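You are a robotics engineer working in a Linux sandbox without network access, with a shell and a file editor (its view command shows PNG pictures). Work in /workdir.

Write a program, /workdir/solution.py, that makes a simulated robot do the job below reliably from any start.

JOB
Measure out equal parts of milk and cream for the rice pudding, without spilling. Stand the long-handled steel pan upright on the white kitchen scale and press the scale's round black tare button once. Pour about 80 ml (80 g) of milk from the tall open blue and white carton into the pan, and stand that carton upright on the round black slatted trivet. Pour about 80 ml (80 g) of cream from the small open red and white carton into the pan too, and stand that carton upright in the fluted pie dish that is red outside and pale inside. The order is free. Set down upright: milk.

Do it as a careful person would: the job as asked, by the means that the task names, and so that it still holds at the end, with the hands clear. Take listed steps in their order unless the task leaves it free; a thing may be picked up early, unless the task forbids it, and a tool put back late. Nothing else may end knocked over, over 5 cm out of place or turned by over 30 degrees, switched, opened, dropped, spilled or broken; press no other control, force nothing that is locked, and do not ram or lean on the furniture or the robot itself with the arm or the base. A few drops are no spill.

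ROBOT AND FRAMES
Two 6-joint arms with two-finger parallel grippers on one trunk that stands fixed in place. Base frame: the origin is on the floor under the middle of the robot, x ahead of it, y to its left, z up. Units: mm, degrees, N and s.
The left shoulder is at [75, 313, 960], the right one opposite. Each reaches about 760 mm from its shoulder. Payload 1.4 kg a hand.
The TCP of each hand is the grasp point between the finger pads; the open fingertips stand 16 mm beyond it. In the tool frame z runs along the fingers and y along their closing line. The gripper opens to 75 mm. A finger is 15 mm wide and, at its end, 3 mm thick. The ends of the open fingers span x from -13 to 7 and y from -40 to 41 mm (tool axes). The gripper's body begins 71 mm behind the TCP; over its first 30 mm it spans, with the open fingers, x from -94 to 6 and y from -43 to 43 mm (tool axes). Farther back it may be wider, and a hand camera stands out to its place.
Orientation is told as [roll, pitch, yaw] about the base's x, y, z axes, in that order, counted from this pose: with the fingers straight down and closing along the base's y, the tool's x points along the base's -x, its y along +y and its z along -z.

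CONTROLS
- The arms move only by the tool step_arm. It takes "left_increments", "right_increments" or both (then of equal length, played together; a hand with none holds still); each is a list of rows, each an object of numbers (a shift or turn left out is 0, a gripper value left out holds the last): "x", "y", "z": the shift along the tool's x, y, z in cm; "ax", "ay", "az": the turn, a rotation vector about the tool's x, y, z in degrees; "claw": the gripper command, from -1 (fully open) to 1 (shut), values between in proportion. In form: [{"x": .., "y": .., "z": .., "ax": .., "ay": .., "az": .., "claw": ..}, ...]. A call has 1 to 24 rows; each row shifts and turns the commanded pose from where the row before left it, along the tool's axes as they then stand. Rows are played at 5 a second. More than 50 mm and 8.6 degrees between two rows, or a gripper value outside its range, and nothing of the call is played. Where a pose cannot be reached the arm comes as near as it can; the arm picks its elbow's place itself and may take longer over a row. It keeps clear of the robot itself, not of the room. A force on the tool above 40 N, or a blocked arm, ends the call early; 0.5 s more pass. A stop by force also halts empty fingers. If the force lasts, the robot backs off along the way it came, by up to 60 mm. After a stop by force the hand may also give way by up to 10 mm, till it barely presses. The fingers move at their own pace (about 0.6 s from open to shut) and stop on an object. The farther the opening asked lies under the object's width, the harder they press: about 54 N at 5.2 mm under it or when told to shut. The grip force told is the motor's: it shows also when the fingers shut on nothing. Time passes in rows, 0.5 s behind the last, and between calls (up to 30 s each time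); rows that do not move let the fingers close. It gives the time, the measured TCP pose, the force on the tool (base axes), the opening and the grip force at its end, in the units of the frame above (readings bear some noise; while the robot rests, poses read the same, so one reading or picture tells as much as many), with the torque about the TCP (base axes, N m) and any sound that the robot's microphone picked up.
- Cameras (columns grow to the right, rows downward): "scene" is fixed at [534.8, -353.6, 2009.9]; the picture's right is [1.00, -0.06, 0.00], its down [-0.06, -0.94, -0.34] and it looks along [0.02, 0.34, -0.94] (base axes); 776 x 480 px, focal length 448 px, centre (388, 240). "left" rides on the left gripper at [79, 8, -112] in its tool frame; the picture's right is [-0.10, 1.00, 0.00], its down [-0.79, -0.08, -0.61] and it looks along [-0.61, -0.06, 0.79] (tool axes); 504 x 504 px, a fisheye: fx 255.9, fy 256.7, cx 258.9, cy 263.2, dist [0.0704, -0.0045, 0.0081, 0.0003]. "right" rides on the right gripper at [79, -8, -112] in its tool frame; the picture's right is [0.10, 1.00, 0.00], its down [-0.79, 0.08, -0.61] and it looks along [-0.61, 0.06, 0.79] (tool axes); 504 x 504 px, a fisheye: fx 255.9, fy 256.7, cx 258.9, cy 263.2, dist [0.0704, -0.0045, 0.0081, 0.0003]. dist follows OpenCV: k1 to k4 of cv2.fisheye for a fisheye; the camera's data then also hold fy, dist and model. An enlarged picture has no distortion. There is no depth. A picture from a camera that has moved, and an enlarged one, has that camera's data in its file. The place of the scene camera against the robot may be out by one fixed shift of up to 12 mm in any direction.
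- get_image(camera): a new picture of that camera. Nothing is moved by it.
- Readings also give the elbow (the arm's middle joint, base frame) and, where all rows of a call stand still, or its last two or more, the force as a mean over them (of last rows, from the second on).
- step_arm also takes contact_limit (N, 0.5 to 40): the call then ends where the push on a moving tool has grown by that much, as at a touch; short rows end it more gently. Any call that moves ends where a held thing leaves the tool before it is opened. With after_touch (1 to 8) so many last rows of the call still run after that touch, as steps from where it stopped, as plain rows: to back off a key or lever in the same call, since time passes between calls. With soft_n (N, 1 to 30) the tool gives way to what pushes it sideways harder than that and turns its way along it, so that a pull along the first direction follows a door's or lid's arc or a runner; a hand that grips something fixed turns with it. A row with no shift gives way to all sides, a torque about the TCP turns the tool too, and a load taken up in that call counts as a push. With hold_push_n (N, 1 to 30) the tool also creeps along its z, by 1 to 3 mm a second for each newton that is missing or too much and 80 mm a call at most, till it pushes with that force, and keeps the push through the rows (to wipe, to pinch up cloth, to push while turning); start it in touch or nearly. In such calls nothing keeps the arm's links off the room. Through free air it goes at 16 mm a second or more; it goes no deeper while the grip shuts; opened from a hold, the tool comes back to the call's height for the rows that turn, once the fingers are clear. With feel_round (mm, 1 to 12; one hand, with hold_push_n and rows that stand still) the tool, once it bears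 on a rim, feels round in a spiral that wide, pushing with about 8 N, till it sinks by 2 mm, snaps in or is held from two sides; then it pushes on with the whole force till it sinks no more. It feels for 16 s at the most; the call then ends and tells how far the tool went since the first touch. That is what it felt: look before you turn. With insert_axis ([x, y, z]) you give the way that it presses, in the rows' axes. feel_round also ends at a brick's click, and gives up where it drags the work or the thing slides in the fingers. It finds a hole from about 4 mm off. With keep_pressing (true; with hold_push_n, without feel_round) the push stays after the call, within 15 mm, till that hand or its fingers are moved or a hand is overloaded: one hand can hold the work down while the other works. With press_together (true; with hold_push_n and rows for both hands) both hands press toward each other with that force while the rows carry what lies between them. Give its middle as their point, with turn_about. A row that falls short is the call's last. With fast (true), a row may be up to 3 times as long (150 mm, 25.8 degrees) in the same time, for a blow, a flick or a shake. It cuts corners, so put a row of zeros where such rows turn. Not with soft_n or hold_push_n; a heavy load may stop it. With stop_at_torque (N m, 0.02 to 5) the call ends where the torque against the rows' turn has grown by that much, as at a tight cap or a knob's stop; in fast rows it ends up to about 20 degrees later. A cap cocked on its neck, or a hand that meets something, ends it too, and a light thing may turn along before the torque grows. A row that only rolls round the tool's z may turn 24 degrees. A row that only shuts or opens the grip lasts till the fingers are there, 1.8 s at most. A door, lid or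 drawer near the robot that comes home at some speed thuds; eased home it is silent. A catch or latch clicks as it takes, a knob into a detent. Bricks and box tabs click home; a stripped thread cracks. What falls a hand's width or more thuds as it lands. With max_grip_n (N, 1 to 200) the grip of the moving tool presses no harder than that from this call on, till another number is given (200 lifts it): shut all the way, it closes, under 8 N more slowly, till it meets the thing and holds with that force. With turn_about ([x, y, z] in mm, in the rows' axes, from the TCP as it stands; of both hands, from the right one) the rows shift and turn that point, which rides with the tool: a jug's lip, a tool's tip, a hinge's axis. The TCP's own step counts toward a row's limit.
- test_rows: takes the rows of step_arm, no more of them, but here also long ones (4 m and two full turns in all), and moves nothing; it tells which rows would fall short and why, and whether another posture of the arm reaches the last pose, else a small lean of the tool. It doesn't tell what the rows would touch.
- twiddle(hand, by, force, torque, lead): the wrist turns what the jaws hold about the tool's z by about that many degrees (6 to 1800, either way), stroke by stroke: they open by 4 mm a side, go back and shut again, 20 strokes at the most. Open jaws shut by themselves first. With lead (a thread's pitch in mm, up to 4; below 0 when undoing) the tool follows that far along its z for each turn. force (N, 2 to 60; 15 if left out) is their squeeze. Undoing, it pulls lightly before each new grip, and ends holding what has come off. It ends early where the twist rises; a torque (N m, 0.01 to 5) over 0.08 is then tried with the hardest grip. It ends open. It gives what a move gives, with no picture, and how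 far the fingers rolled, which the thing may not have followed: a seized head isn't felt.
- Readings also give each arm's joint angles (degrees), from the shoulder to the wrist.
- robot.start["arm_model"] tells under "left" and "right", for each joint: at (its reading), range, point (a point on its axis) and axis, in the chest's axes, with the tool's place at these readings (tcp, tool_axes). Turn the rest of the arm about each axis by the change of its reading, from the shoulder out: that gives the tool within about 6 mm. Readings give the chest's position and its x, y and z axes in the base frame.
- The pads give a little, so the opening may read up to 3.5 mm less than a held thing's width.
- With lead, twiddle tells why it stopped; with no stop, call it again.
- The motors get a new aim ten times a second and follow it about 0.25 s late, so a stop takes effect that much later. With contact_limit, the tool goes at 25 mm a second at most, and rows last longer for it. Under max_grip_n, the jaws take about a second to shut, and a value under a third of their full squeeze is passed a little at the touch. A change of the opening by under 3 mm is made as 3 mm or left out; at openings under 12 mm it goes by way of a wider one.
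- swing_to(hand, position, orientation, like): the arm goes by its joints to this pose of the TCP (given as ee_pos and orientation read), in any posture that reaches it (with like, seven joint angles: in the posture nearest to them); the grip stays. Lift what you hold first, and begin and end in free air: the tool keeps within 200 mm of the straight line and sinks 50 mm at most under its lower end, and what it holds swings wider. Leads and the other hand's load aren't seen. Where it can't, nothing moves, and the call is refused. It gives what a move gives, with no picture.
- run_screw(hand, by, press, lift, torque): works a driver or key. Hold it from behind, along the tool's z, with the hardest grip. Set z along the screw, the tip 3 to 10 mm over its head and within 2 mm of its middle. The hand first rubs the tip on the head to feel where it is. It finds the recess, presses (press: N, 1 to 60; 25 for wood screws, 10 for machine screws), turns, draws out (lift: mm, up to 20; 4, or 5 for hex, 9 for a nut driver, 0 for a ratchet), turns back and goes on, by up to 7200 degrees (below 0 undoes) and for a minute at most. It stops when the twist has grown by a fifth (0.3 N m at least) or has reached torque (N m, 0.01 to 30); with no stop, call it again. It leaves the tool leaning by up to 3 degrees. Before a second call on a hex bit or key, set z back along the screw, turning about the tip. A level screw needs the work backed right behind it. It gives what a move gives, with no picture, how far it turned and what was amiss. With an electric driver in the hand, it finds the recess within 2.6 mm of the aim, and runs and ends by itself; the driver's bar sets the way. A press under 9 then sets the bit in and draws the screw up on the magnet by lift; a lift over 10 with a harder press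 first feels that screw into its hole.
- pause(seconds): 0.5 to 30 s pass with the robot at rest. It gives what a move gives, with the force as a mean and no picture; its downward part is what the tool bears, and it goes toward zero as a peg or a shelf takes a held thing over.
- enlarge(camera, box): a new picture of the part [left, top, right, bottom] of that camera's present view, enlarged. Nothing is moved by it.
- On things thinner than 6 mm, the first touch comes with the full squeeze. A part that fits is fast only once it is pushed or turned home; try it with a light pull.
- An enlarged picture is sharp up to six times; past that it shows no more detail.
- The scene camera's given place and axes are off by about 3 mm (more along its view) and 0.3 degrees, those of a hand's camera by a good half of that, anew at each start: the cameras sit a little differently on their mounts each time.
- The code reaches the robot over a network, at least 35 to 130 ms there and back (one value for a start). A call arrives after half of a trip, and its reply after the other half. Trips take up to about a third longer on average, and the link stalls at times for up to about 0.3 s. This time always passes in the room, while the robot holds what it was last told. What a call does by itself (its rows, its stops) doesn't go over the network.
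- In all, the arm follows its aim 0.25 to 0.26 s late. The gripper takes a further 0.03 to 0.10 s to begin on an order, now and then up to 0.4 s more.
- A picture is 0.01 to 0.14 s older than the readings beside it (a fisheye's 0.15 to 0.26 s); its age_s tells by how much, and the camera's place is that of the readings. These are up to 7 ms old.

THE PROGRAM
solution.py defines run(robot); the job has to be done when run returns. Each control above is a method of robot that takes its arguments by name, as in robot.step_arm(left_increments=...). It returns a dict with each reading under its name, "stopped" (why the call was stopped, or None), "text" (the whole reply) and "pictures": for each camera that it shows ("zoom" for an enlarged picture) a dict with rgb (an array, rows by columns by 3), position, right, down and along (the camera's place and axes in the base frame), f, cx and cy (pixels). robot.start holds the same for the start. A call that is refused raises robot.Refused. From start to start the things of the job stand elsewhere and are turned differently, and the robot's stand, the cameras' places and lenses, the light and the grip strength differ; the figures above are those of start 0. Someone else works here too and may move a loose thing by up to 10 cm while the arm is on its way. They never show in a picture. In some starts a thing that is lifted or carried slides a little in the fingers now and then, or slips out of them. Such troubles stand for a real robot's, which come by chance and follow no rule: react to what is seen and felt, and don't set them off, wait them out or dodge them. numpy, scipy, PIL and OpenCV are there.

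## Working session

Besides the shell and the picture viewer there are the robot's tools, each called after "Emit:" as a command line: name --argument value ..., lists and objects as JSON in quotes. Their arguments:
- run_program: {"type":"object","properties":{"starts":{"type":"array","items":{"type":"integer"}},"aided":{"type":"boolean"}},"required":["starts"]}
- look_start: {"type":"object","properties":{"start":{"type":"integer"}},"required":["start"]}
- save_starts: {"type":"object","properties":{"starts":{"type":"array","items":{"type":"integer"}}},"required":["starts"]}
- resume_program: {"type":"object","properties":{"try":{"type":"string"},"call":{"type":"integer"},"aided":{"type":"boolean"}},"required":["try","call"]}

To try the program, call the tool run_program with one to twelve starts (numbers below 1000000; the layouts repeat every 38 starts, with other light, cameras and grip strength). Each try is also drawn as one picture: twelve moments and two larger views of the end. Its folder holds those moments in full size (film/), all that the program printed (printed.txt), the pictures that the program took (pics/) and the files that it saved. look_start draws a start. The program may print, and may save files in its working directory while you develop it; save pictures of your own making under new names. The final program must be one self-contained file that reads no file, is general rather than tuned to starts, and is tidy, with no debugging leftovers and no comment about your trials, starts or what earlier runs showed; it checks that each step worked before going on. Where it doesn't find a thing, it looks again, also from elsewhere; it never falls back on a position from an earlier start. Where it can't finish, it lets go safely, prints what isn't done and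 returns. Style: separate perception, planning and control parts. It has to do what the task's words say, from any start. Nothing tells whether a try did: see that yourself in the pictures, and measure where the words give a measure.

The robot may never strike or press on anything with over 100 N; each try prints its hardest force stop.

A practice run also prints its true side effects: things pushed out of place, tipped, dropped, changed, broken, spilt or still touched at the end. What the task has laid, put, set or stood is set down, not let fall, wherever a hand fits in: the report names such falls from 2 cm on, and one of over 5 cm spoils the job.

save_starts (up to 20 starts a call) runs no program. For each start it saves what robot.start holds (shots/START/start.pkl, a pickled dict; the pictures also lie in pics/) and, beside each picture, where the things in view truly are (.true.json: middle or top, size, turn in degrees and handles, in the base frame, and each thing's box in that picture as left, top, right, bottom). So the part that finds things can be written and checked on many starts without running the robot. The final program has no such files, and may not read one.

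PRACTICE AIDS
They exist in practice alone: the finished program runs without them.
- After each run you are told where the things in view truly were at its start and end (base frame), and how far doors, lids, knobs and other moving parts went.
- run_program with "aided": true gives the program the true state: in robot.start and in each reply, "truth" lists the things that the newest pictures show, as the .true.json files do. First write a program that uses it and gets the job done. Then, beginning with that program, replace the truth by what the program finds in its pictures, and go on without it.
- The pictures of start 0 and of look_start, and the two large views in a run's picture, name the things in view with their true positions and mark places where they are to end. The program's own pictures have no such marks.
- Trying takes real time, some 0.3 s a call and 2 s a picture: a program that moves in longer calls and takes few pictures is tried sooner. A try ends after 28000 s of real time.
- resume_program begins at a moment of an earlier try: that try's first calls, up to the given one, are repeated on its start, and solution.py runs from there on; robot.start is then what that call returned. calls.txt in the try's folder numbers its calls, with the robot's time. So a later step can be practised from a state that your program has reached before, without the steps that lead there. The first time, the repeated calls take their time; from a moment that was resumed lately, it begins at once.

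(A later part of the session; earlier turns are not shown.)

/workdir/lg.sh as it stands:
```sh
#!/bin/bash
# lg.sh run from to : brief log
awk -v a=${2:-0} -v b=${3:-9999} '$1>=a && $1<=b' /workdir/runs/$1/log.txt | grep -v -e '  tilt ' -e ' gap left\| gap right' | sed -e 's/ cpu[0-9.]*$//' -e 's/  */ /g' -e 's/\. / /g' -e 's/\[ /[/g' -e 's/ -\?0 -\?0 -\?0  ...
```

Emit:
run_program --starts '[201,204,206,207,208,213,215,220,222,230,232,235]'

```text
start 201: the program ran to its end; ended at 522 s after 489 calls; force stops 0; side effects: none; picture: runs/031_start201/film.png
truly, at the start (base frame, mm): milk pan middle [483.0, 225.0, 949.0], turned 90.0 degrees; kitchen scale pan top [588.0, -120.0, 918.0], turned -90.0 degrees; kitchen scale tare button middle [484.0, -175.0, 919.0], slid to -0.0 (shut 0.0, open 2.0); milk carton middle [622.0, 78.0, 1016.0], turned -119.0 degrees; trivet middle [615.0, 230.0, 909.0], turned -90.0 degrees; heavy cream carton middle [464.0, -336.0, 966.0], turned 75.0 degrees; pie dish middle [737.0, -377.0, 922.0], turned -86.0 degrees; lid middle [450.0, 550.0, 905.0], turned -90.0 degrees; kitchen scale middle [570.0, -120.0, 909.0], turned -90.0 degrees; dish cupboard drawer middle [596.0, -376.0, 779.0], slid to -0.0 (shut 0.0, open 465.0); lid middle [450.0, 650.0, 905.0], turned -90.0 degrees; cinnamon sugar jar middle [694.0, 370.0, 981.0], turned -90.0 degrees; slow cooker dial middle [703.0, 250.0, 943.0], turned to 0.0 degrees (shut 0.0, open 180.0); salt shaker middle [666.0, 506.0, 935.0], turned -90.0 degrees; right pantry cupboard door middle [401.0, 98.0, 510.0], turned to 0.0 degrees (shut 0.0, open 108.0)
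truly, at the end (base frame, mm): milk pan middle [670.0, -120.0, 967.0], turned 4.0 degrees; kitchen scale pan top [588.0, -120.0, 918.0], turned -90.0 degrees; kitchen scale tare button middle [484.0, -175.0, 919.0], slid to -0.0 (shut 0.0, open 2.0); milk carton middle [621.0, 237.0, 1034.0], turned -135.0 degrees; trivet middle [615.0, 230.0, 909.0], turned -90.0 degrees; heavy cream carton middle [710.0, -374.0, 973.0], turned 83.0 degrees; pie dish middle [737.0, -377.0, 922.0], turned -86.0 degrees; kitchen scale middle [570.0, -120.0, 909.0], turned -90.0 degrees; lid middle [450.0, 550.0, 905.0], turned -90.0 degrees
truly, parts that move: kitchen scale tare button slides from 0 (shut) to 2 (open) mm: -0 at the start, -0 to 2 on the way, -0 at the end; dish cupboard drawer slides from 0 (shut) to 465 (open) mm: -0 at the start, -0 to -0 on the way, -0 at the end; slow cooker dial turns from 0 (shut) to 180 (open) degrees: 0 at the start, 0 to 0 on the way, 0 at the end; right pantry cupboard door turns from 0 (shut) to 108 (open) degrees: 0 at the start, 0 to 0 on the way, 0 at the end
Done: 79 g of milk and 81 g of cream are in the pan.

start 204: the program ran to its end; ended at 516 s after 476 calls; force stops 0; side effects: none; picture: runs/031_start204/film.png
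truly, at the start (base frame, mm): milk pan middle [433.0, 275.0, 949.0], turned 90.0 degrees; kitchen scale pan top [538.0, -70.0, 918.0], turned -90.0 degrees; kitchen scale tare button middle [434.0, -125.0, 919.0], slid to -0.0 (shut 0.0, open 2.0); milk carton middle [587.0, 117.0, 1016.0], turned 153.0 degrees; trivet middle [565.0, 280.0, 909.0], turned -90.0 degrees; heavy cream carton middle [451.0, -249.0, 966.0], turned -128.0 degrees; pie dish middle [660.0, -320.0, 922.0], turned 167.0 degrees; lid middle [400.0, 600.0, 905.0], turned -90.0 degrees; slow cooker dial middle [653.0, 300.0, 943.0], turned to 0.0 degrees (shut 0.0, open 180.0); cinnamon sugar jar middle [644.0, 420.0, 981.0], turned -90.0 degrees; salt shaker middle [616.0, 556.0, 935.0], turned -90.0 degrees; dish cupboard drawer middle [546.0, -326.0, 779.0], slid to -0.0 (shut 0.0, open 465.0); lid middle [400.0, 700.0, 905.0], turned -90.0 degrees; kitchen scale middle [520.0, -70.0, 909.0], turned -90.0 degrees; wooden spoon middle [752.0, 360.0, 1042.0], turned -5.0 degrees
truly, at the end (base frame, mm): milk pan middle [614.0, -73.0, 967.0], turned 0.0 degrees; kitchen scale tare button middle [434.0, -125.0, 919.0], slid to -0.0 (shut 0.0, open 2.0); milk carton middle [569.0, 284.0, 1034.0], turned 151.0 degrees; trivet middle [566.0, 280.0, 909.0], turned -90.0 degrees; heavy cream carton middle [625.0, -318.0, 973.0], turned -180.0 degrees; pie dish middle [660.0, -320.0, 922.0], turned 167.0 degrees; kitchen scale middle [520.0, -70.0, 909.0], turned -90.0 degrees; slow cooker dial middle [653.0, 300.0, 943.0], turned to 0.0 degrees (shut 0.0, open 180.0); cinnamon sugar jar middle [644.0, 420.0, 981.0], turned -90.0 degrees; lid middle [400.0, 600.0, 905.0], turned -90.0 degrees
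truly, parts that move: kitchen scale tare button slides from 0 (shut) to 2 (open) mm: -0 at the start, -0 to 2 on the way, -0 at the end; slow cooker dial turns from 0 (shut) to 180 (open) degrees: 0 at the start, 0 to 0 on the way, 0 at the end; dish cupboard drawer slides from 0 (shut) to 465 (open) mm: -0 at the start, -0 to -0 on the way, -0 at the end
Done: 83 g of milk and 80 g of cream are in the pan.

start 206: the program ran to its end; ended at 528 s after 495 calls; force stops 0; side effects: none; picture: runs/031_start206/film.png
truly, at the start (base frame, mm): milk pan middle [483.0, 375.0, 949.0], turned 90.0 degrees; kitchen scale pan top [588.0, 30.0, 918.0], turned -90.0 degrees; kitchen scale tare button middle [484.0, -25.0, 919.0], slid to -0.0 (shut 0.0, open 2.0); milk carton middle [629.0, 226.0, 1016.0], turned 71.0 degrees; trivet middle [615.0, 380.0, 909.0], turned -90.0 degrees; heavy cream carton middle [420.0, -229.0, 966.0], turned 163.0 degrees; pie dish middle [671.0, -202.0, 922.0], turned 3.0 degrees; lid middle [450.0, 700.0, 905.0], turned -90.0 degrees; lid middle [450.0, 800.0, 905.0], turned -90.0 degrees; dish cupboard drawer middle [596.0, -226.0, 779.0], slid to -0.0 (shut 0.0, open 465.0); salt shaker middle [666.0, 656.0, 935.0], turned -90.0 degrees; left pantry cupboard door middle [401.0, 698.0, 510.0], turned to 0.0 degrees (shut 0.0, open 108.0); cinnamon sugar jar middle [694.0, 520.0, 981.0], turned -90.0 degrees
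truly, at the end (base frame, mm): milk pan middle [662.0, 26.0, 967.0], turned -1.0 degrees; kitchen scale tare button middle [484.0, -25.0, 919.0], slid to -0.0 (shut 0.0, open 2.0); milk carton middle [623.0, 382.0, 1034.0], turned 87.0 degrees; trivet middle [619.0, 382.0, 909.0], turned -89.0 degrees; heavy cream carton middle [645.0, -222.0, 973.0], turned -146.0 degrees; pie dish middle [671.0, -202.0, 922.0], turned 3.0 degrees; kitchen scale middle [570.0, 30.0, 909.0], turned -90.0 degrees
truly, parts that move: kitchen scale tare button slides from 0 (shut) to 2 (open) mm: -0 at the start, -0 to 2 on the way, -0 at the end; dish cupboard drawer slides from 0 (shut) to 465 (open) mm: -0 at the start, -0 to -0 on the way, -0 at the end; left pantry cupboard door turns from 0 (shut) to 108 (open) degrees: 0 at the start, 0 to 0 on the way, 0 at the end; slow cooker dial turns from 0 (shut) to 180 (open) degrees: 0 at the start, 0 to 0 on the way, 0 at the end
Done: 80 g of milk and 80 g of cream are in the pan.

start 207: the program ran to its end; ended at 535 s after 469 calls; force stops 0; side effects: none; picture: runs/031_start207/film.png
truly, at the start (base frame, mm): milk pan middle [483.0, 325.0, 949.0], turned 90.0 degrees; kitchen scale pan top [588.0, -20.0, 918.0], turned -90.0 degrees; kitchen scale tare button middle [484.0, -75.0, 919.0], slid to -0.0 (shut 0.0, open 2.0); milk carton middle [613.0, 120.0, 1016.0], turned 0.0 degrees; trivet middle [615.0, 330.0, 909.0], turned -90.0 degrees; heavy cream carton middle [390.0, -205.0, 966.0], turned 139.0 degrees; pie dish middle [750.0, -292.0, 922.0], turned -175.0 degrees; lid middle [450.0, 650.0, 905.0], turned -90.0 degrees; lid middle [450.0, 750.0, 905.0], turned -90.0 degrees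; dish cupboard drawer middle [596.0, -276.0, 779.0], slid to -0.0 (shut 0.0, open 465.0); salt shaker middle [666.0, 606.0, 935.0], turned -90.0 degrees; cinnamon sugar jar middle [694.0, 470.0, 981.0], turned -90.0 degrees; left pantry cupboard door middle [401.0, 648.0, 510.0], turned to 0.0 degrees (shut 0.0, open 108.0); slow cooker dial middle [703.0, 350.0, 943.0], turned to 0.0 degrees (shut 0.0, open 180.0); mixing bowl middle [711.0, 726.0, 974.0], turned -90.0 degrees; kitchen scale middle [570.0, -20.0, 909.0], turned -90.0 degrees
truly, at the end (base frame, mm): milk pan middle [666.0, -24.0, 967.0], turned 1.0 degrees; kitchen scale tare button middle [484.0, -75.0, 919.0], slid to -0.0 (shut 0.0, open 2.0); milk carton middle [617.0, 348.0, 1034.0], turned -32.0 degrees; trivet middle [615.0, 330.0, 909.0], turned -90.0 degrees; heavy cream carton middle [718.0, -276.0, 973.0], turned 66.0 degrees; pie dish middle [750.0, -292.0, 922.0], turned -175.0 degrees
truly, parts that move: kitchen scale tare button slides from 0 (shut) to 2 (open) mm: -0 at the start, -0 to 2 on the way, -0 at the end; dish cupboard drawer slides from 0 (shut) to 465 (open) mm: -0 at the start, -0 to -0 on the way, -0 at the end; left pantry cupboard door turns from 0 (shut) to 108 (open) degrees: 0 at the start, 0 to 0 on the way, 0 at the end; slow cooker dial turns from 0 (shut) to 180 (open) degrees: 0 at the start, 0 to 0 on the way, 0 at the end
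Done: 77 g of milk and 81 g of cream are in the pan.

start 208: the program ran to its end; ended at 321 s after 222 calls; force stops 0; side effects: none; picture: runs/031_start208/film.png
truly, at the start (base frame, mm): milk pan middle [483.0, 325.0, 949.0], turned 90.0 degrees; kitchen scale pan top [588.0, -20.0, 918.0], turned -90.0 degrees; kitchen scale tare button middle [484.0, -75.0, 919.0], slid to -0.0 (shut 0.0, open 2.0); milk carton middle [631.0, 135.0, 1016.0], turned 17.0 degrees; trivet middle [615.0, 330.0, 909.0], turned -90.0 degrees; heavy cream carton middle [491.0, -357.0, 966.0], turned 129.0 degrees; pie dish middle [716.0, -274.0, 922.0], turned -169.0 degrees; lid middle [450.0, 750.0, 905.0], turned -90.0 degrees; dish cupboard drawer middle [596.0, -276.0, 779.0], slid to -0.0 (shut 0.0, open 465.0); kitchen scale middle [570.0, -20.0, 909.0], turned -90.0 degrees; cinnamon sugar jar middle [694.0, 470.0, 981.0], turned -90.0 degrees; left pantry cupboard door middle [401.0, 648.0, 510.0], turned to 0.0 degrees (shut 0.0, open 108.0); slow cooker dial middle [703.0, 350.0, 943.0], turned to 0.0 degrees (shut 0.0, open 180.0); mixing bowl middle [711.0, 726.0, 974.0], turned -90.0 degrees; mesh strainer middle [670.0, 759.0, 1018.0], turned -38.0 degrees
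truly, at the end (base frame, mm): milk pan middle [444.0, 136.0, 942.0], turned 102.0 degrees; kitchen scale pan top [588.0, -20.0, 918.0], turned -90.0 degrees; kitchen scale tare button middle [485.0, -75.0, 919.0], slid to -0.0 (shut 0.0, open 2.0); milk carton middle [631.0, 135.0, 1016.0], turned 17.0 degrees; trivet middle [615.0, 330.0, 909.0], turned -90.0 degrees; heavy cream carton middle [491.0, -357.0, 966.0], turned 129.0 degrees; pie dish middle [716.0, -274.0, 922.0], turned -169.0 degrees; kitchen scale middle [570.0, -20.0, 909.0], turned -90.0 degrees; slow cooker dial middle [703.0, 350.0, 943.0], turned to 0.0 degrees (shut 0.0, open 180.0)
truly, parts that move: kitchen scale tare button slides from 0 (shut) to 2 (open) mm: -0 at the start, -0 to -0 on the way, -0 at the end; dish cupboard drawer slides from 0 (shut) to 465 (open) mm: -0 at the start, -0 to -0 on the way, -0 at the end; left pantry cupboard door turns from 0 (shut) to 108 (open) degrees: 0 at the start, 0 to 0 on the way, 0 at the end; slow cooker dial turns from 0 (shut) to 180 (open) degrees: 0 at the start, 0 to 0 on the way, 0 at the end
Stopped: cannot see the pan.
Not done: the pan is not on the scale; the milk is not on the trivet; the cream is not on the dish; the scale is not tared; 0 g of milk are measured out, not 80 g; 0 g of cream are measured out, not 80 g.

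start 213: the program ran to its end; ended at 599 s after 527 calls; force stops 0; side effects: none; picture: runs/031_start213/film.png
truly, at the start (base frame, mm): milk pan middle [483.0, 325.0, 949.0], turned 90.0 degrees; kitchen scale pan top [588.0, -20.0, 918.0], turned -90.0 degrees; kitchen scale tare button middle [484.0, -75.0, 919.0], slid to -0.0 (shut 0.0, open 2.0); milk carton middle [623.0, 117.0, 1016.0], turned 10.0 degrees; trivet middle [615.0, 330.0, 909.0], turned -90.0 degrees; heavy cream carton middle [514.0, -328.0, 966.0], turned -75.0 degrees; pie dish middle [710.0, -310.0, 922.0], turned -90.0 degrees; dish cupboard drawer middle [596.0, -276.0, 779.0], slid to -0.0 (shut 0.0, open 465.0); lid middle [450.0, 650.0, 905.0], turned -90.0 degrees; kitchen scale middle [570.0, -20.0, 909.0], turned -90.0 degrees; right pantry cupboard door middle [401.0, 198.0, 510.0], turned to 0.0 degrees (shut 0.0, open 108.0); slow cooker dial middle [703.0, 350.0, 943.0], turned to 0.0 degrees (shut 0.0, open 180.0); cinnamon sugar jar middle [694.0, 470.0, 981.0], turned -90.0 degrees
truly, at the end (base frame, mm): milk pan middle [660.0, -26.0, 967.0], turned -1.0 degrees; kitchen scale pan top [588.0, -20.0, 918.0], turned -90.0 degrees; kitchen scale tare button middle [484.0, -75.0, 919.0], slid to -0.0 (shut 0.0, open 2.0); milk carton middle [621.0, 344.0, 1034.0], turned -33.0 degrees; trivet middle [615.0, 330.0, 909.0], turned -90.0 degrees; heavy cream carton middle [683.0, -328.0, 973.0], turned -52.0 degrees; pie dish middle [710.0, -310.0, 922.0], turned -90.0 degrees
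truly, parts that move: kitchen scale tare button slides from 0 (shut) to 2 (open) mm: -0 at the start, -0 to 2 on the way, -0 at the end; dish cupboard drawer slides from 0 (shut) to 465 (open) mm: -0 at the start, -0 to -0 on the way, -0 at the end; right pantry cupboard door turns from 0 (shut) to 108 (open) degrees: 0 at the start, 0 to 0 on the way, 0 at the end; slow cooker dial turns from 0 (shut) to 180 (open) degrees: 0 at the start, 0 to 0 on the way, 0 at the end
Done: 78 g of milk and 80 g of cream are in the pan.

start 215: the program ran to its end; ended at 543 s after 528 calls; force stops 0; side effects: none; picture: runs/031_start215/film.png
truly, at the start (base frame, mm): milk pan middle [583.0, 325.0, 949.0], turned 90.0 degrees; kitchen scale pan top [688.0, -20.0, 918.0], turned -90.0 degrees; kitchen scale tare button middle [584.0, -75.0, 919.0], slid to -0.0 (shut 0.0, open 2.0); milk carton middle [738.0, 153.0, 1016.0], turned -102.0 degrees; trivet middle [715.0, 330.0, 909.0], turned -90.0 degrees; heavy cream carton middle [574.0, -173.0, 966.0], turned -107.0 degrees; pie dish middle [833.0, -305.0, 922.0], turned 78.0 degrees; lid middle [550.0, 650.0, 905.0], turned -90.0 degrees; lid middle [550.0, 750.0, 905.0], turned -90.0 degrees; dish cupboard drawer middle [696.0, -276.0, 779.0], slid to -0.0 (shut 0.0, open 465.0); kitchen scale middle [670.0, -20.0, 909.0], turned -90.0 degrees; left pantry cupboard door middle [501.0, 648.0, 510.0], turned to 0.0 degrees (shut 0.0, open 108.0)
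truly, at the end (base frame, mm): milk pan middle [744.0, -6.0, 967.0], turned 6.0 degrees; kitchen scale tare button middle [584.0, -75.0, 919.0], slid to -0.0 (shut 0.0, open 2.0); milk carton middle [721.0, 343.0, 1034.0], turned -73.0 degrees; trivet middle [715.0, 330.0, 909.0], turned -90.0 degrees; heavy cream carton middle [781.0, -313.0, 973.0], turned -79.0 degrees; pie dish middle [833.0, -305.0, 922.0], turned 78.0 degrees
truly, parts that move: kitchen scale tare button slides from 0 (shut) to 2 (open) mm: -0 at the start, -0 to 2 on the way, -0 at the end; dish cupboard drawer slides from 0 (shut) to 465 (open) mm: -0 at the start, -0 to -0 on the way, -0 at the end; left pantry cupboard door turns from 0 (shut) to 108 (open) degrees: 0 at the start, 0 to 0 on the way, 0 at the end; slow cooker dial turns from 0 (shut) to 180 (open) degrees: 0 at the start, 0 to 0 on the way, 0 at the end
Done: 79 g of milk and 80 g of cream are in the pan.

start 220: the program ran to its end; ended at 586 s after 564 calls; force stops 0; side effects: none; picture: runs/031_start220/film.png
truly, at the start (base frame, mm): milk pan middle [583.0, 325.0, 949.0], turned 90.0 degrees; kitchen scale pan top [688.0, -20.0, 918.0], turned -90.0 degrees; kitchen scale tare button middle [584.0, -75.0, 919.0], slid to -0.0 (shut 0.0, open 2.0); milk carton middle [706.0, 186.0, 1016.0], turned 86.0 degrees; trivet middle [715.0, 330.0, 909.0], turned -90.0 degrees; heavy cream carton middle [519.0, -202.0, 966.0], turned 52.0 degrees; pie dish middle [792.0, -293.0, 922.0], turned 17.0 degrees; lid middle [550.0, 750.0, 905.0], turned -90.0 degrees; dish cupboard drawer middle [696.0, -276.0, 779.0], slid to -0.0 (shut 0.0, open 465.0); kitchen scale middle [670.0, -20.0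, 909.0], turned -90.0 degrees; left pantry cupboard door middle [501.0, 648.0, 510.0], turned to 0.0 degrees (shut 0.0, open 108.0)
truly, at the end (base frame, mm): milk pan middle [743.0, 0.0, 967.0], turned 8.0 degrees; kitchen scale tare button middle [584.0, -75.0, 919.0], slid to -0.0 (shut 0.0, open 2.0); milk carton middle [724.0, 334.0, 1034.0], turned 118.0 degrees; trivet middle [716.0, 330.0, 909.0], turned -90.0 degrees; heavy cream carton middle [746.0, -296.0, 973.0], turned 85.0 degrees; pie dish middle [792.0, -293.0, 922.0], turned 17.0 degrees
truly, parts that move: kitchen scale tare button slides from 0 (shut) to 2 (open) mm: -0 at the start, -0 to 1.7 on the way, -0 at the end; dish cupboard drawer slides from 0 (shut) to 465 (open) mm: -0 at the start, -0 to -0 on the way, -0 at the end; left pantry cupboard door turns from 0 (shut) to 108 (open) degrees: 0 at the start, 0 to 0 on the way, 0 at the end; slow cooker dial turns from 0 (shut) to 180 (open) degrees: 0 at the start, 0 to 0 on the way, 0 at the end
Done: 78 g of milk and 81 g of cream are in the pan.

start 222: the program ran to its end; ended at 486 s after 482 calls; force stops 0; side effects: none; picture: runs/031_start222/film.png
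truly, at the start (base frame, mm): milk pan middle [483.0, 325.0, 949.0], turned 90.0 degrees; kitchen scale pan top [588.0, -20.0, 918.0], turned -90.0 degrees; kitchen scale tare button middle [484.0, -75.0, 919.0], slid to -0.0 (shut 0.0, open 2.0); milk carton middle [627.0, 179.0, 1016.0], turned -22.0 degrees; trivet middle [615.0, 330.0, 909.0], turned -90.0 degrees; heavy cream carton middle [502.0, -276.0, 966.0], turned 54.0 degrees; pie dish middle [717.0, -291.0, 922.0], turned -89.0 degrees; lid middle [450.0, 750.0, 905.0], turned -90.0 degrees; dish cupboard drawer middle [596.0, -276.0, 779.0], slid to -0.0 (shut 0.0, open 465.0); salt shaker middle [666.0, 606.0, 935.0], turned -90.0 degrees; kitchen scale middle [570.0, -20.0, 909.0], turned -90.0 degrees; cinnamon sugar jar middle [694.0, 470.0, 981.0], turned -90.0 degrees; left pantry cupboard door middle [401.0, 648.0, 510.0], turned to 0.0 degrees (shut 0.0, open 108.0); slow cooker dial middle [703.0, 350.0, 943.0], turned to 0.0 degrees (shut 0.0, open 180.0); mixing bowl middle [711.0, 726.0, 974.0], turned -90.0 degrees; mesh strainer middle [670.0, 759.0, 1018.0], turned -38.0 degrees
truly, at the end (base frame, mm): milk pan middle [663.0, -30.0, 967.0], turned -2.0 degrees; kitchen scale tare button middle [484.0, -75.0, 919.0], slid to -0.0 (shut 0.0, open 2.0); milk carton middle [620.0, 336.0, 1034.0], turned 2.0 degrees; trivet middle [616.0, 331.0, 909.0], turned -90.0 degrees; heavy cream carton middle [688.0, -273.0, 973.0], turned 53.0 degrees; pie dish middle [717.0, -291.0, 922.0], turned -89.0 degrees
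truly, parts that move: kitchen scale tare button slides from 0 (shut) to 2 (open) mm: -0 at the start, -0 to 2 on the way, -0 at the end; dish cupboard drawer slides from 0 (shut) to 465 (open) mm: -0 at the start, -0 to -0 on the way, -0 at the end; left pantry cupboard door turns from 0 (shut) to 108 (open) degrees: 0 at the start, 0 to 0 on the way, 0 at the end; slow cooker dial turns from 0 (shut) to 180 (open) degrees: 0 at the start, 0 to 0 on the way, 0 at the end
Done: 79 g of milk and 81 g of cream are in the pan.

start 230: the program ran to its end; ended at 630 s after 599 calls; force stops 0; side effects: none; picture: runs/031_start230/film.png
truly, at the start (base frame, mm): milk pan middle [483.0, 325.0, 949.0], turned 90.0 degrees; kitchen scale pan top [588.0, -20.0, 918.0], turned -90.0 degrees; kitchen scale tare button middle [484.0, -75.0, 919.0], slid to -0.0 (shut 0.0, open 2.0); milk carton middle [625.0, 149.0, 1016.0], turned 65.0 degrees; trivet middle [615.0, 330.0, 909.0], turned -90.0 degrees; heavy cream carton middle [487.0, -363.0, 966.0], turned -158.0 degrees; pie dish middle [717.0, -275.0, 922.0], turned 97.0 degrees; lid middle [450.0, 650.0, 905.0], turned -90.0 degrees; lid middle [450.0, 750.0, 905.0], turned -90.0 degrees; dish cupboard drawer middle [596.0, -276.0, 779.0], slid to -0.0 (shut 0.0, open 465.0); salt shaker middle [666.0, 606.0, 935.0], turned -90.0 degrees; kitchen scale middle [570.0, -20.0, 909.0], turned -90.0 degrees; cinnamon sugar jar middle [694.0, 470.0, 981.0], turned -90.0 degrees; left pantry cupboard door middle [401.0, 648.0, 510.0], turned to 0.0 degrees (shut 0.0, open 108.0); slow cooker dial middle [703.0, 350.0, 943.0], turned to 0.0 degrees (shut 0.0, open 180.0); mixing bowl middle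 [711.0, 726.0, 974.0], turned -90.0 degrees
truly, at the end (base frame, mm): milk pan middle [666.0, -22.0, 967.0], turned 1.0 degrees; kitchen scale tare button middle [484.0, -75.0, 919.0], slid to -0.0 (shut 0.0, open 2.0); milk carton middle [620.0, 342.0, 1034.0], turned 57.0 degrees; trivet middle [615.0, 330.0, 909.0], turned -90.0 degrees; heavy cream carton middle [688.0, -265.0, 973.0], turned 157.0 degrees; pie dish middle [717.0, -275.0, 922.0], turned 97.0 degrees
truly, parts that move: kitchen scale tare button slides from 0 (shut) to 2 (open) mm: -0 at the start, -0 to 2 on the way, -0 at the end; dish cupboard drawer slides from 0 (shut) to 465 (open) mm: -0 at the start, -0 to -0 on the way, -0 at the end; left pantry cupboard door turns from 0 (shut) to 108 (open) degrees: 0 at the start, 0 to 0 on the way, 0 at the end; slow cooker dial turns from 0 (shut) to 180 (open) degrees: 0 at the start, 0 to 0 on the way, 0 at the end
Done: 80 g of milk and 82 g of cream are in the pan.

start 232: the program ran to its end; ended at 563 s after 543 calls; force stops 0; side effects: none; picture: runs/031_start232/film.png
truly, at the start (base frame, mm): milk pan middle [483.0, 125.0, 949.0], turned 90.0 degrees; kitchen scale tare button middle [484.0, -275.0, 919.0], slid to -0.0 (shut 0.0, open 2.0); milk carton middle [621.0, -64.0, 1016.0], turned 13.0 degrees; trivet middle [615.0, 130.0, 909.0], turned -90.0 degrees; heavy cream carton middle [460.0, -391.0, 966.0], turned 166.0 degrees; pie dish middle [735.0, -462.0, 922.0], turned 86.0 degrees; lid middle [450.0, 450.0, 905.0], turned -90.0 degrees; kitchen scale middle [570.0, -220.0, 909.0], turned -90.0 degrees; lid middle [450.0, 550.0, 905.0], turned -90.0 degrees; dish cupboard drawer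 middle [596.0, -476.0, 779.0], slid to -0.0 (shut 0.0, open 465.0); salt shaker middle [666.0, 406.0, 935.0], turned -90.0 degrees; cinnamon sugar jar middle [694.0, 270.0, 981.0], turned -90.0 degrees; left pantry cupboard door middle [401.0, 448.0, 510.0], turned to 0.0 degrees (shut 0.0, open 108.0); slow cooker dial middle [703.0, 150.0, 943.0], turned to 0.0 degrees (shut 0.0, open 180.0)
truly, at the end (base frame, mm): milk pan middle [664.0, -218.0, 967.0], turned 4.0 degrees; kitchen scale tare button middle [484.0, -275.0, 919.0], slid to -0.0 (shut 0.0, open 2.0); milk carton middle [614.0, 135.0, 1034.0], turned 27.0 degrees; trivet middle [615.0, 130.0, 909.0], turned -90.0 degrees; heavy cream carton middle [709.0, -455.0, 973.0], turned 167.0 degrees; pie dish middle [735.0, -462.0, 922.0], turned 86.0 degrees; lid middle [450.0, 450.0, 905.0], turned -90.0 degrees; kitchen scale middle [570.0, -220.0, 909.0], turned -90.0 degrees; lid middle [450.0, 550.0, 905.0], turned -90.0 degrees
truly, parts that move: kitchen scale tare button slides from 0 (shut) to 2 (open) mm: -0 at the start, -0 to 2 on the way, -0 at the end; dish cupboard drawer slides from 0 (shut) to 465 (open) mm: -0 at the start, -0 to -0 on the way, -0 at the end; left pantry cupboard door turns from 0 (shut) to 108 (open) degrees: 0 at the start, 0 to 0 on the way, 0 at the end; slow cooker dial turns from 0 (shut) to 180 (open) degrees: 0 at the start, 0 to 0 on the way, 0 at the end
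Done: 79 g of milk and 80 g of cream are in the pan.

start 235: the program ran to its end; ended at 572 s after 545 calls; force stops 0; side effects: none; picture: runs/031_start235/film.png
truly, at the start (base frame, mm): milk pan middle [532.0, 365.0, 949.0], turned 88.0 degrees; kitchen scale pan top [688.0, -20.0, 918.0], turned -90.0 degrees; kitchen scale tare button middle [584.0, -75.0, 919.0], slid to -0.0 (shut 0.0, open 2.0); milk carton middle [628.0, 127.0, 1016.0], turned -157.0 degrees; trivet middle [715.0, 330.0, 909.0], turned -90.0 degrees; heavy cream carton middle [525.0, -182.0, 966.0], turned -172.0 degrees; pie dish middle [740.0, -309.0, 922.0], turned -87.0 degrees; lid middle [550.0, 650.0, 905.0], turned -90.0 degrees; lid middle [550.0, 750.0, 905.0], turned -90.0 degrees; dish cupboard drawer middle [696.0, -276.0, 779.0], slid to -0.0 (shut 0.0, open 465.0); kitchen scale middle [670.0, -20.0, 909.0], turned -90.0 degrees; left pantry cupboard door middle [501.0, 648.0, 510.0], turned to 0.0 degrees (shut 0.0, open 108.0)
truly, at the end (base frame, mm): milk pan middle [754.0, -12.0, 967.0], turned 1.0 degrees; kitchen scale tare button middle [584.0, -75.0, 919.0], slid to -0.0 (shut 0.0, open 2.0); milk carton middle [720.0, 339.0, 1034.0], turned 171.0 degrees; trivet middle [715.0, 330.0, 909.0], turned -90.0 degrees; heavy cream carton middle [710.0, -300.0, 973.0], turned 167.0 degrees; pie dish middle [740.0, -309.0, 922.0], turned -87.0 degrees
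truly, parts that move: kitchen scale tare button slides from 0 (shut) to 2 (open) mm: -0 at the start, -0 to 2 on the way, -0 at the end; dish cupboard drawer slides from 0 (shut) to 465 (open) mm: -0 at the start, -0 to -0 on the way, -0 at the end; left pantry cupboard door turns from 0 (shut) to 108 (open) degrees: 0 at the start, 0 to 0 on the way, 0 at the end; slow cooker dial turns from 0 (shut) to 180 (open) degrees: 0 at the start, 0 to 0 on the way, 0 at the end
Done: 80 g of milk and 80 g of cream are in the pan.
```

```bash
cd /workdir; W=210 ./lg.sh 031_start208 0 130; grep '!!!\|STOPPED\|NEED\|SOUND' runs/031_start*/log.txt | grep -v start208 | cut -c6-120
```

```text
 31 36.6 survey dis 772:103 mil 922:109 cre 387:107 sca 1112:102/102 pan 773:93 tri 329:112
 31 36.6 left [0.5 0.6 -0.5 -0.4 4 1.2 -10.2 -2.1 2.7]
 31 36.6 right [0.5 0.5 0 1.9 1.7 1.6 3.1 2.5 3.3]
 31 36.6 dish[712 -269 900|0 l0.1] milk[624 139 900|16 l0.1] cream[488 -353 900|39 l0.0] scale[564 -16 900|0 l0.1] pan[473 253 900|89 l0.0] trivet[606 334 900|0 l0.0]
 31 36.6 TAKE pan
 31 36.6 grip 2.8 left (-48 -41 61|-48 34 12)
 31 36.6 PARK right
 32 63.5 route left (294 263 1188|-5 48 3) (512 204 1043|41 34 12)
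 36 67.0 look dis 77:109 mil 136:114 cre 54:99 sca 157:102 pan 185:98 tri 48:106 
 40 71.7 look dis 55:109 mil 129:118 cre 54:111 sca 108:98 pan 139:91 tri 47:115 
 41 73.9 go left [1.2 0.4 -0.3 -0.3 0.4 0.3] gap34
 44 75.0 look dis 55:109 mil 122:114 cre 54:109 sca 110:97 pan 153:88 tri 28:101 rel[48.2 -11.2 35.9 0.2 -0.4 -0.3]
 45 77.3 go left [1.1 -1 -1 0.3 -0.2 0.1] gap34
 48 78.4 look dis 55:108 mil 116:112 cre 54:115 sca 111:97 pan 151:84 tri 23:91 rel[36.9 -7.4 27 -0 0.1 0 ]
 49 80.5 go left [-2.4 1.7 -0 -0 -0.2 -0.4] gap34
 52 81.6 look dis 55:107 mil 113:112 cre 54:98 sca 110:97 pan 151:84 tri 22:97 rel[29.7 -6 20.2 -0.1 0.2 0.4]
 53 84.3 go left [0.4 0.4 0.9 0 0.2 0.2] gap34
 56 85.4 look dis 55:109 mil 99:110 cre 54:101 sca 110:96 pan 131:70/56/54/45/46/30/37 tri 15:105 rel[-0.7 -0.4 -0.6 -0.1 -0.2 -0.2]
 61 92.0 bear left off [1.9 0.5 -1.2] F3.8
 62 94.2 go left [0.1 0.1 1.8 -0.3 -0.1 -0.6] gap7
 65 97.3 trim left off [2.5 -0.5 4.2] bias [-0 0.2 -0.4 -0 0.2 -0.1] F4.0
 68 98.5 look dis 55:110 mil 123:113 cre 54:100 sca 111:99 pan 114:74/88 tri 20:117 Dpan[2.4 1.2 0.7 2.8 -0.7 1.7] held[475 255 950|90 l2.3] F4.0 gap7.0
 68 98.5 PARK right
 68 98.5 LEAVE pan scale [581 -16 918|0 l0.1]
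 68 98.5 route left (512 204 1005|40 34 12) (424 -70 1028|6 33 12) (360 -93 1025|-17 33 10) (411 -111 1007|-33 34 9) (531 -53 1009|-51 33 9)
 72 106.2 look dis 93:110 mil 57:90 cre 54:95 sca 211:97 pan 108:91/71 tri 0:0 held[447 127 960|72 l1.6] F4.0 gap7.0
 73 110.2 STOPPED stopped in row 8 (left hand): the held thing left the tool; the commanded pose is now the measured one time: 110.2
 74 111.0 !!! Lost pan
 74 111.0 FIND pan
 81 118.3 !!! Lost pan
 81 118.3 look dis 126:109 mil 92:70/71/68/70 cre 54:103 sca 112:92 pan 151:19/18/63/35/39/48 tri 32:86 dis 126:109 mil 92:74/75/74/71 cre 54:101 sca 112:93 pan 151:18/16/23/36/44/42 tri 32:78/61/93 
 81 118.3 FIND pan
 88 128.0 !!! Lost pan
 88 128.0 look dis 126:110 mil 89:73/73/43/71 cre 54:102 sca 112:91 pan 153:15/19/27/38/48/34 tri 31:91 dis 126:109 mil 89:74/76/77/74 cre 54:99 sca 112:93 pan 152:19/17/22/34/50/39 tri 31:81 
 88 128.0 FIND pan
 95 137.6 !!! Lost pan
 95 137.6 look dis 126:108 mil 89:75/76/73/46 cre 54:102 sca 112:92 pan 151:19/20/35/22/41/49 tri 32:88 dis 126:108 mil 89:73/73/40/73/46 cre 54:100 sca 112:95 pan 151:22/15/28/35/42/44 tri 32:87 
 95 137.6 FIND pan
102 147.3 !!! Lost pan
102 147.3 look dis 126:108 mil 89:71/71/45 cre 54:103 sca 112:96 pan 154:27/14/28/39/44/44 tri 32:94 dis 126:107 mil 90:81 cre 54:106 sca 112:96 pan 155:24/18/25/31/49/37 tri 32:83 
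102 147.3 FIND pan
109 156.4 !!! Lost pan
109 156.4 look dis 126:108 mil 90:75/75/82/77/47 cre 54:104 sca 112:94 pan 153:21/17/29/38/40/41 tri 32:92 dis 126:109 mil 90:72/71/35/72 cre 54:107 sca 112:94 pan 153:21/18/24/31/46/34 tri 32:89 
109 156.4 FIND pan
116 166.3 !!! Lost pan
116 166.3 look dis 126:108 mil 91:72/73/72/44 cre 54:105 sca 112:96 pan 153:19/21/33/47/49/44 tri 32:79/75/76 dis 126:107 mil 91:71/72/71/49 cre 54:102 sca 112:94 pan 153:20/17/33/49/37/42 tri 32:88 
116 166.3 FIND pan
123 175.9 !!! Lost pan
123 175.9 look dis 126:107 mil 91:72/73/78/72 cre 54:102 sca 112:91 pan 155:17/20/35/25/48/43 tri 32:83 dis 126:108 mil 91:71/74/77/70 cre 54:105 sca 112:96 pan 156:23/17/35/52/42/43 tri 34:69/67/66 
123 175.9 FIND pan
130 186.5 !!! Lost pan
130 186.5 look dis 126:108 mil 91:70/70/65/74/45 cre 54:111 sca 112:92 pan 157:22/20/30/47/39/42 tri 34:71/61/71 dis 126:108 mil 91:72/73/79/72/51 cre 54:101 sca 112:93 pan 159:20/17/26/35/51/44 tri 34:80/57/67
130 186.5 FIND pan
031_start201/log.txt: 58  90.0   NEED pan
031_start201/log.txt:132 181.3 SOUND heard: click
031_start204/log.txt:125 172.2 SOUND heard: click
031_start206/log.txt: 52  82.4   NEED pan
031_start206/log.txt:130 177.9 SOUND heard: click
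031_start207/log.txt:124 179.6 SOUND heard: click
031_start213/log.txt: 57  89.7   NEED pan
031_start213/log.txt:136 193.2 SOUND heard: click
031_start213/log.txt:373 439.3 !!! Lost milk
031_start213/log.txt:384 451.9 !!! Lost milk
031_start213/log.txt:514 583.4   NEED cream
031_start215/log.txt:133 174.6 SOUND heard: click
031_start215/log.txt:174 221.3 !!! Lost milk
031_start220/log.txt: 53  80.5   NEED pan
031_start220/log.txt: 59  85.3 !!! Lost pan
031_start220/log.txt: 94 129.6 !!! Lost pan
031_start220/log.txt:205 263.9 SOUND heard: click
031_start220/log.txt:551 573.5   NEED cream
031_start222/log.txt:121 163.0 SOUND heard: click
031_start230/log.txt: 59  86.0 STOPPED stopped in row 6 (left hand): the held thing left the tool; the commanded po
031_start230/log.txt: 60  86.8 !!! Lost pan
031_start230/log.txt:101 135.0 !!! Lost pan
031_start230/log.txt:126 177.1 !!! Lost pan
031_start230/log.txt:137 189.2 !!! Lost pan
031_start230/log.txt:238 308.8 SOUND heard: click
031_start232/log.txt:128 170.1 SOUND heard: click
031_start232/log.txt:179 232.4 !!! Lost milk
031_start235/log.txt:137 184.8 SOUND heard: click
031_start235/log.txt:166 224.1 !!! Lost trivet
031_start235/log.txt:173 230.7 !!! Lost trivet
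031_start235/log.txt:528 554.6   NEED cream
```

View /workdir/runs/031_start208/film.png

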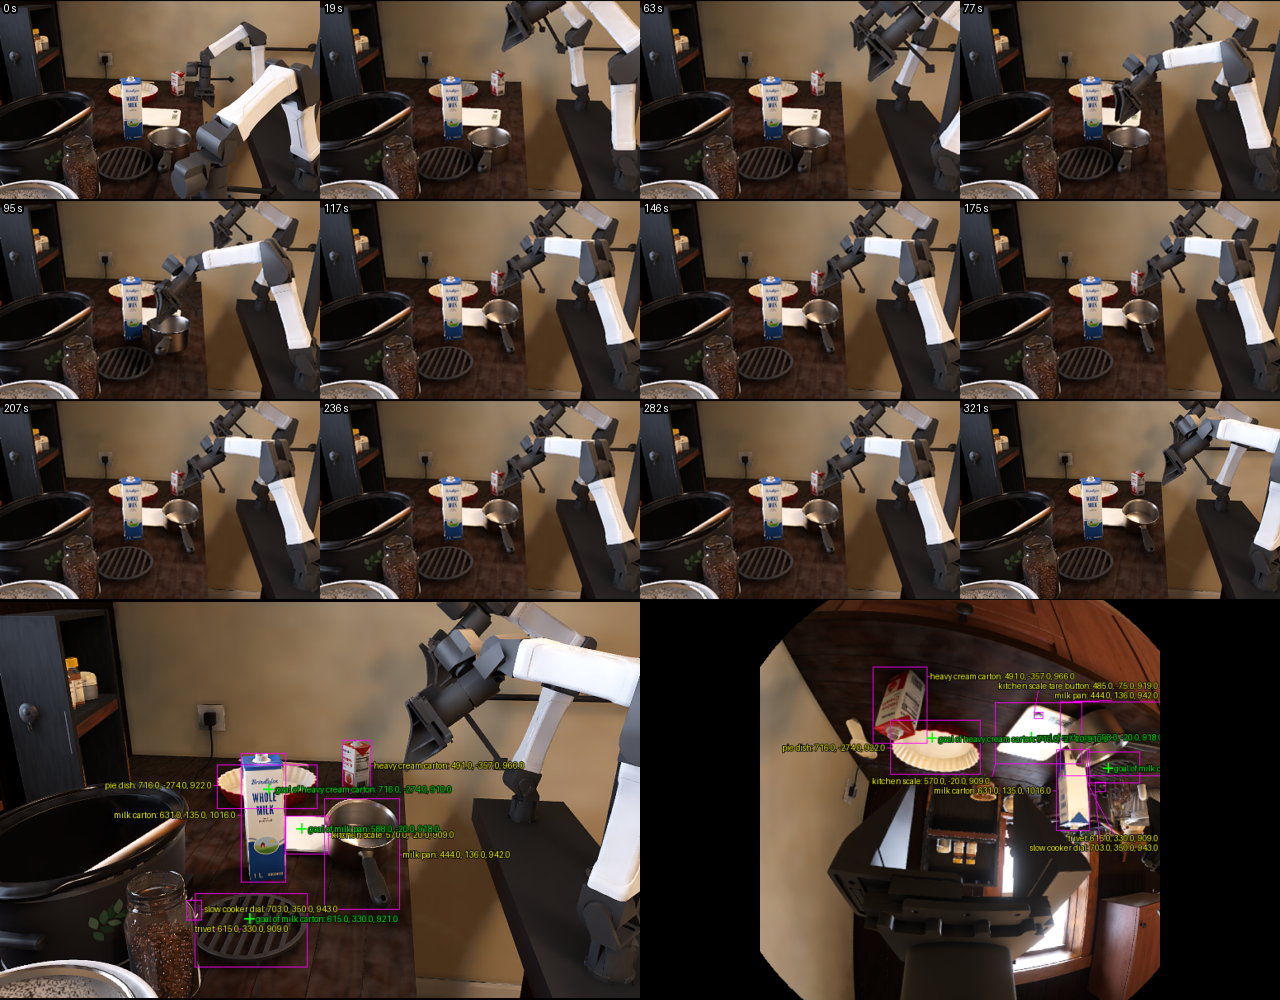

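```bash
cd /workdir && grep 'left the tool' runs/0*/log.txt | cut -c6-110; f(){ W=200 ./lg.sh 031_start$1 $2 $3 | grep -v 'weigh\|route\|PARK\| go \|trim' | sed -e 's/dis [0-9:/]* //' ; echo; }; f 230 50 140; f 220 48 96
```

```text
018_start27/log.txt: 64  90.8 STOPPED stopped in row 5 (left hand): the held thing left the tool; the com
028_start123/log.txt:340 361.4 STOPPED stopped in row 8 (right hand): the held thing left the tool; the c
031_start208/log.txt: 73 110.2 STOPPED stopped in row 8 (left hand): the held thing left the tool; the co
031_start230/log.txt: 59  86.0 STOPPED stopped in row 6 (left hand): the held thing left the tool; the co
 53 78.2 look mil 95:116 cre 55:116 sca 125:99 pan 110:67/64/49/12/28/38/27 tri 12:95 rel[0.4 -0.1 -1.1 0.4 0 0.5]
 58 83.9 bear left off [1.7 -0.9 3.1] F3.8
 59 86.0 STOPPED stopped in row 6 (left hand): the held thing left the tool; the commanded pose is now the measured one time: 86.0
 60 86.8 !!! Lost pan
 60 86.8 FIND pan
 63 87.8 look mil 122:116 cre 55:106 sca 123:96 pan 148:104 tri 17:100 Dpan[-5.5 2.7 -0.1 0 0 -4.3]
 68 96.3 look mil 89:116 cre 85:105 sca 145:99 pan 190:80/86/87 tri 56:132 Dpan[0.2 2.2 -0.1 -0 -0 -5.7] Dtri[1.5 1.6 0.1]
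 72 100.8 look mil 82:115 cre 88:105 sca 148:97 pan 169:72/80/80 tri 30:119 Dmil[-0.4 0.4 0 0 0 2.3] Dpan[-2.2 -1 -0.1 0 0 5 ]
 72 100.8 found pan 360:72/69/69
 72 100.8 TAKE pan
 72 100.8 grip 2.8 left (-41 -48 61|-38 34 12)
 77 112.6 look mil 124:120 cre 55:109 sca 109:98 pan 146:103 tri 39:124 
 81 115.6 look mil 116:116 cre 55:114 sca 109:98 pan 154:100 tri 23:80 rel[45.3 -9.7 34.5 -0.2 -0.4 -0.7]
 85 118.5 look mil 114:116 cre 55:107 sca 108:98 pan 150:99 tri 23:76/78/54/26/83/81/22 rel[38.5 -7.1 27.8 -0.3 0 0.6]
 89 121.9 look mil 109:105 cre 55:114 sca 105:96 pan 149:90 tri 20:80/70/70/69/35 rel[26.1 -6.1 18.4 -0.1 -0 0.2]
 93 125.7 look mil 97:95 cre 55:115 sca 105:96 pan 131:66/60/65/64/22 tri 15:97 rel[2 -0.4 -0.7 -0 0.1 -0.2]
 98 131.1 bear left off [1.1 -0.3 0.8] F3.8
101 135.0 !!! Lost pan
101 135.0 FIND pan
104 136.0 look mil 120:110 cre 55:113 sca 102:95 pan 150:26/18/25/58/35/10/12 tri 22:60/71/33/41/28/58 
110 147.3 look mil 91:114 cre 85:110 sca 144:92 pan 190:16/63/72 tri 58:111 Dtri[-0.2 -3.2 0.1]
114 151.9 look mil 84:117 cre 88:104 sca 148:95 pan 170:18/21/41 tri 31:114 Dmil[-0.3 0.6 0 0 0 1.9]
118 161.6 look mil 116:120 cre 55:117 sca 218:103 pan 188:9/34/51 tri 42:87 
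126 177.1 !!! Lost pan
126 177.1 look mil 105:116 cre 55:117 sca 136:98 pan 166:12/30/106 tri 111:96 dis 96:101 mil 106:115 cre 55:115 sca 136:97 pan 164:14/20/103 tri 111:98 Dpan[-14 48.5 -0.1 -0 -0 123.8] Dl[-0
126 177.1 FIND pan
129 179.6 look mil 118:114 cre 55:111 sca 149:98 pan 92:101 tri 111:108 
137 189.2 !!! Lost pan
137 189.2 look mil 108:115 cre 76:113 sca 161:99 pan 168:37/40/91 tri 54:111 dis 91:103 mil 108:109 cre 76:113 sca 160:99 pan 168:35/37/96 tri 56:108 Dpan[-1.2 0.1 -0.1 0 0 -128.1]
137 189.2 FIND pan
140 191.6 look mil 108:115 cre 76:110 sca 160:98 pan 172:97 tri 54:107 

 49 76.9 look mil 94:100 cre 50:114 sca 103:89 pan 131:77/85/80/33 tri 4:125 rel[42.3 -7.6 15.9 0.9 -0.3 0.1]
 53 80.5 look mil 88:100 cre 50:117 sca 107:90 pan 125:46/48/41/44/11/21 tri 2:51 rel[30.4 -5.4 13.6 -0.2 -0.3 -0.1]
 53 80.5 NEED pan
 59 85.3 look mil 155:89 cre 50:117 sca 123:92 pan 333:52/59/54/39 tri 13:43 rel[29.7 -5.3 13 -0.1 -0.3 -0 ]
 59 85.3 !!! Lost pan
 60 90.2 FIND pan
 63 91.3 look mil 117:112 cre 50:119 sca 99:92 pan 118:94 tri 11:77 
 68 98.9 look mil 101:108 cre 96:107 sca 154:93 pan 190:83 tri 42:113 Dtri[1.5 2.4 0]
 72 103.0 look mil 85:102 cre 50:112 sca 180:98 pan 190:96 tri 36:105 
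 72 103.0 found pan 381:84/86/85
 72 103.0 TAKE pan
 72 103.0 grip 16.8 left (-55 -32 61|-61 22 11)
 77 113.2 look mil 114:110 cre 50:110 sca 98:91 pan 121:87 tri 10:70 
 81 116.3 look mil 106:108 cre 50:113 sca 99:92 pan 137:81 tri 10:78 rel[59.3 -10.2 21.3 0.7 0.1 0.9]
 85 119.3 look mil 96:101 cre 50:115 sca 103:93 pan 134:85 tri 4:117 rel[44.2 -8.9 17.2 0.6 0.1 -0.1]
 89 122.1 look mil 86:101 cre 50:113 sca 105:93 pan 123:53/54/39/34/12/24 tri 3:76 rel[29.5 -6.7 11.6 0.2 -0.2 -0.1]
 93 126.5 look mil 64:105 cre 50:111 sca 111:91 pan 76:70/74/74/26/27/48 tri 0:0 rel[-0.4 1.9 -1.6 0.3 -0.2 -0 ]
 94 129.6 !!! Lost pan
 96 134.5 FIND pan
```

```bash
cd /workdir && f(){ W=210 ./lg.sh 031_start$1 $2 $3 | grep -v 'weigh\|route\|PARK\| go \|trim' | sed -e 's/dis [0-9:/]* //' -e 's/cre [0-9:/]* //' ; echo; }; f 213 345 390; f 215 160 180; f 232 164 182; f 235 155 185; grep -h 'gap left 0.0 [56]' runs/031*/log.txt | awk '{printf "%s ",$NF}'
```

```text
348 409.6 look mil 68:103 sca 101:98 pan 112:93 tri 42:111 rel[-1.3 0.1 3 0.4 -0.3 0.1]
353 415.2 bear right off [2.9 0.2 4.1] F1.8
360 421.7 look PRI 0:100 mil 65:100 sca 99:95 pan 118:89 tri 42:110 held[513 -327 943|14 l0.3] F1.5 gap52.2
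360 421.7 POUR cream [96 -59.9 66 ] 116.0
364 427.3 look PRI 0:100 mil 7:100 sca 121:100 pan 147:91 tri 0:0 held[513 -327 943|14 l0.2] F1.5 gap52.2
373 439.3 !!! Lost milk
373 439.3 look PRI 0:100 mil 54:67/74/97/84/78 sca 139:95 pan 171:96 tri 8:127 PRI 0:100 dis 112:97 mil 54:74/76/98/82/77/70 sca 139:94 pan 172:105 tri 8:127 Dmil[-20.4 42.8 -0 -0 -0.1 20.9] held[526
373 439.3 FIND milk
376 441.9 look PRI 0:100 mil 55:105 sca 139:97 pan 167:105 tri 8:116 Dmil[0.2 -2.2 0 0 -0 -0.1] held[526 -230 964|23 l0.3] F1.5 gap52.2
384 451.9 !!! Lost milk
384 451.9 look PRI 0:100 mil 142:49/58/96/74/53/72 sca 129:88 pan 151:102 tri 70:98 PRI 0:100 dis 98:98 mil 141:57/61/93/71/70 sca 129:90 pan 151:99 tri 71:100 Dmil[6.1 -41.7 0 -0 0 -19.6] held[527 -2
384 451.9 FIND milk
387 454.8 look PRI 0:100 mil 155:94 sca 129:87 pan 151:99 tri 72:96 held[527 -230 964|23 l0.2] F1.5 gap52.2

162 211.2 look mil 112:115 sca 83:101 pan 119:82 tri 58:91 Dtri[-2 1.7 0 0 0 -0.1] rel[-8.2 -0.8 82.5 1.1 -0.8 0.2]
166 214.3 look mil 111:110 sca 84:102 pan 116:93 tri 50:104 rel[-0.3 1 68.6 0.1 0 -0 ]
170 217.2 look mil 99:115 sca 82:103 pan 115:92 tri 44:109 Dl[0.4 1.6 -0.1] rel[0.5 -0 53.5 -0.4 0 -0.1]
174 221.3 look mil 49:79/107/80/46/43 sca 76:104 pan 112:105 tri 24:117 Dmil[0.7 -6.7 -0 -0.2 0.1 15.7] rel[-0.4 -1.2 6.2 -15.7 -0.1 -1.4]
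174 221.3 !!! Lost milk
175 226.4 FIND milk
178 227.5 look mil 134:109 sca 84:105 pan 122:81 tri 61:97 

167 215.2 bear right off [1.7 -0 3.3] F2.0
174 222.1 look PRI 0:0 mil 58:94/103 sca 50:98 pan 73:84 tri 67:127 Dmil[-1.8 -2.1 -52 0 -0.2 0.2] Dtri[-2.6 1.1 0 0 0 -0.3] Dr[1.2 -2.2 0.6] held[614 -69 898|13 l1.3] F0.8 gap65.9
176 225.7 bear right off [1.6 0.9 6.4] F0.0
179 232.4 !!! Lost milk
179 232.4 FIND milk
182 233.5 look mil 123:93 sca 48:96 pan 95:92 tri 89:120 Dmil[-2.1 -2.5 0.1 -0 -0 -0.3]

158 213.7 look mil 140:108 sca 129:95 pan 141:103 tri 70:107 
166 224.1 !!! Lost trivet
166 224.1 look mil 136:99 sca 94:90 pan 111:108 tri 55:54/81/82/72 dis 57:108 mil 136:99 cre 47:96 sca 94:93 pan 111:111 tri 55:64/78/79/73/64 
166 224.1 FIND trivet
173 230.7 !!! Lost trivet
173 230.7 look mil 136:100 sca 94:94 pan 111:107 tri 55:69/83/88/66 dis 57:109 mil 136:101 cre 47:93 sca 94:96 pan 109:109 tri 54:58/84/59/71 Dtri[8.6 18.9 0.2 0.1 -0.4 -0 ] Dl[-1.4 -0.7 -0
173 230.7 FIND trivet
176 232.7 look mil 136:100 sca 95:96 pan 109:101 tri 54:77/77/72/64/40/37 
180 238.4 look mil 133:93 sca 79:98 pan 123:105 tri 76:64/88/88 Dmil[1.6 1.2 -0 0 -0 0.5] Dtri[-8.7 -13.9 -0]
184 244.4 look mil 102:113 sca 66:92 pan 79:100 tri 106:63/91/94 Dtri[-9.4 -8.4 -0.1]

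66.4 6.8 66.5 5.8 66.5 6.6 65.8 6.7 66.1 66.7 66.5 6.1 65.6 64.6 66.6 
```

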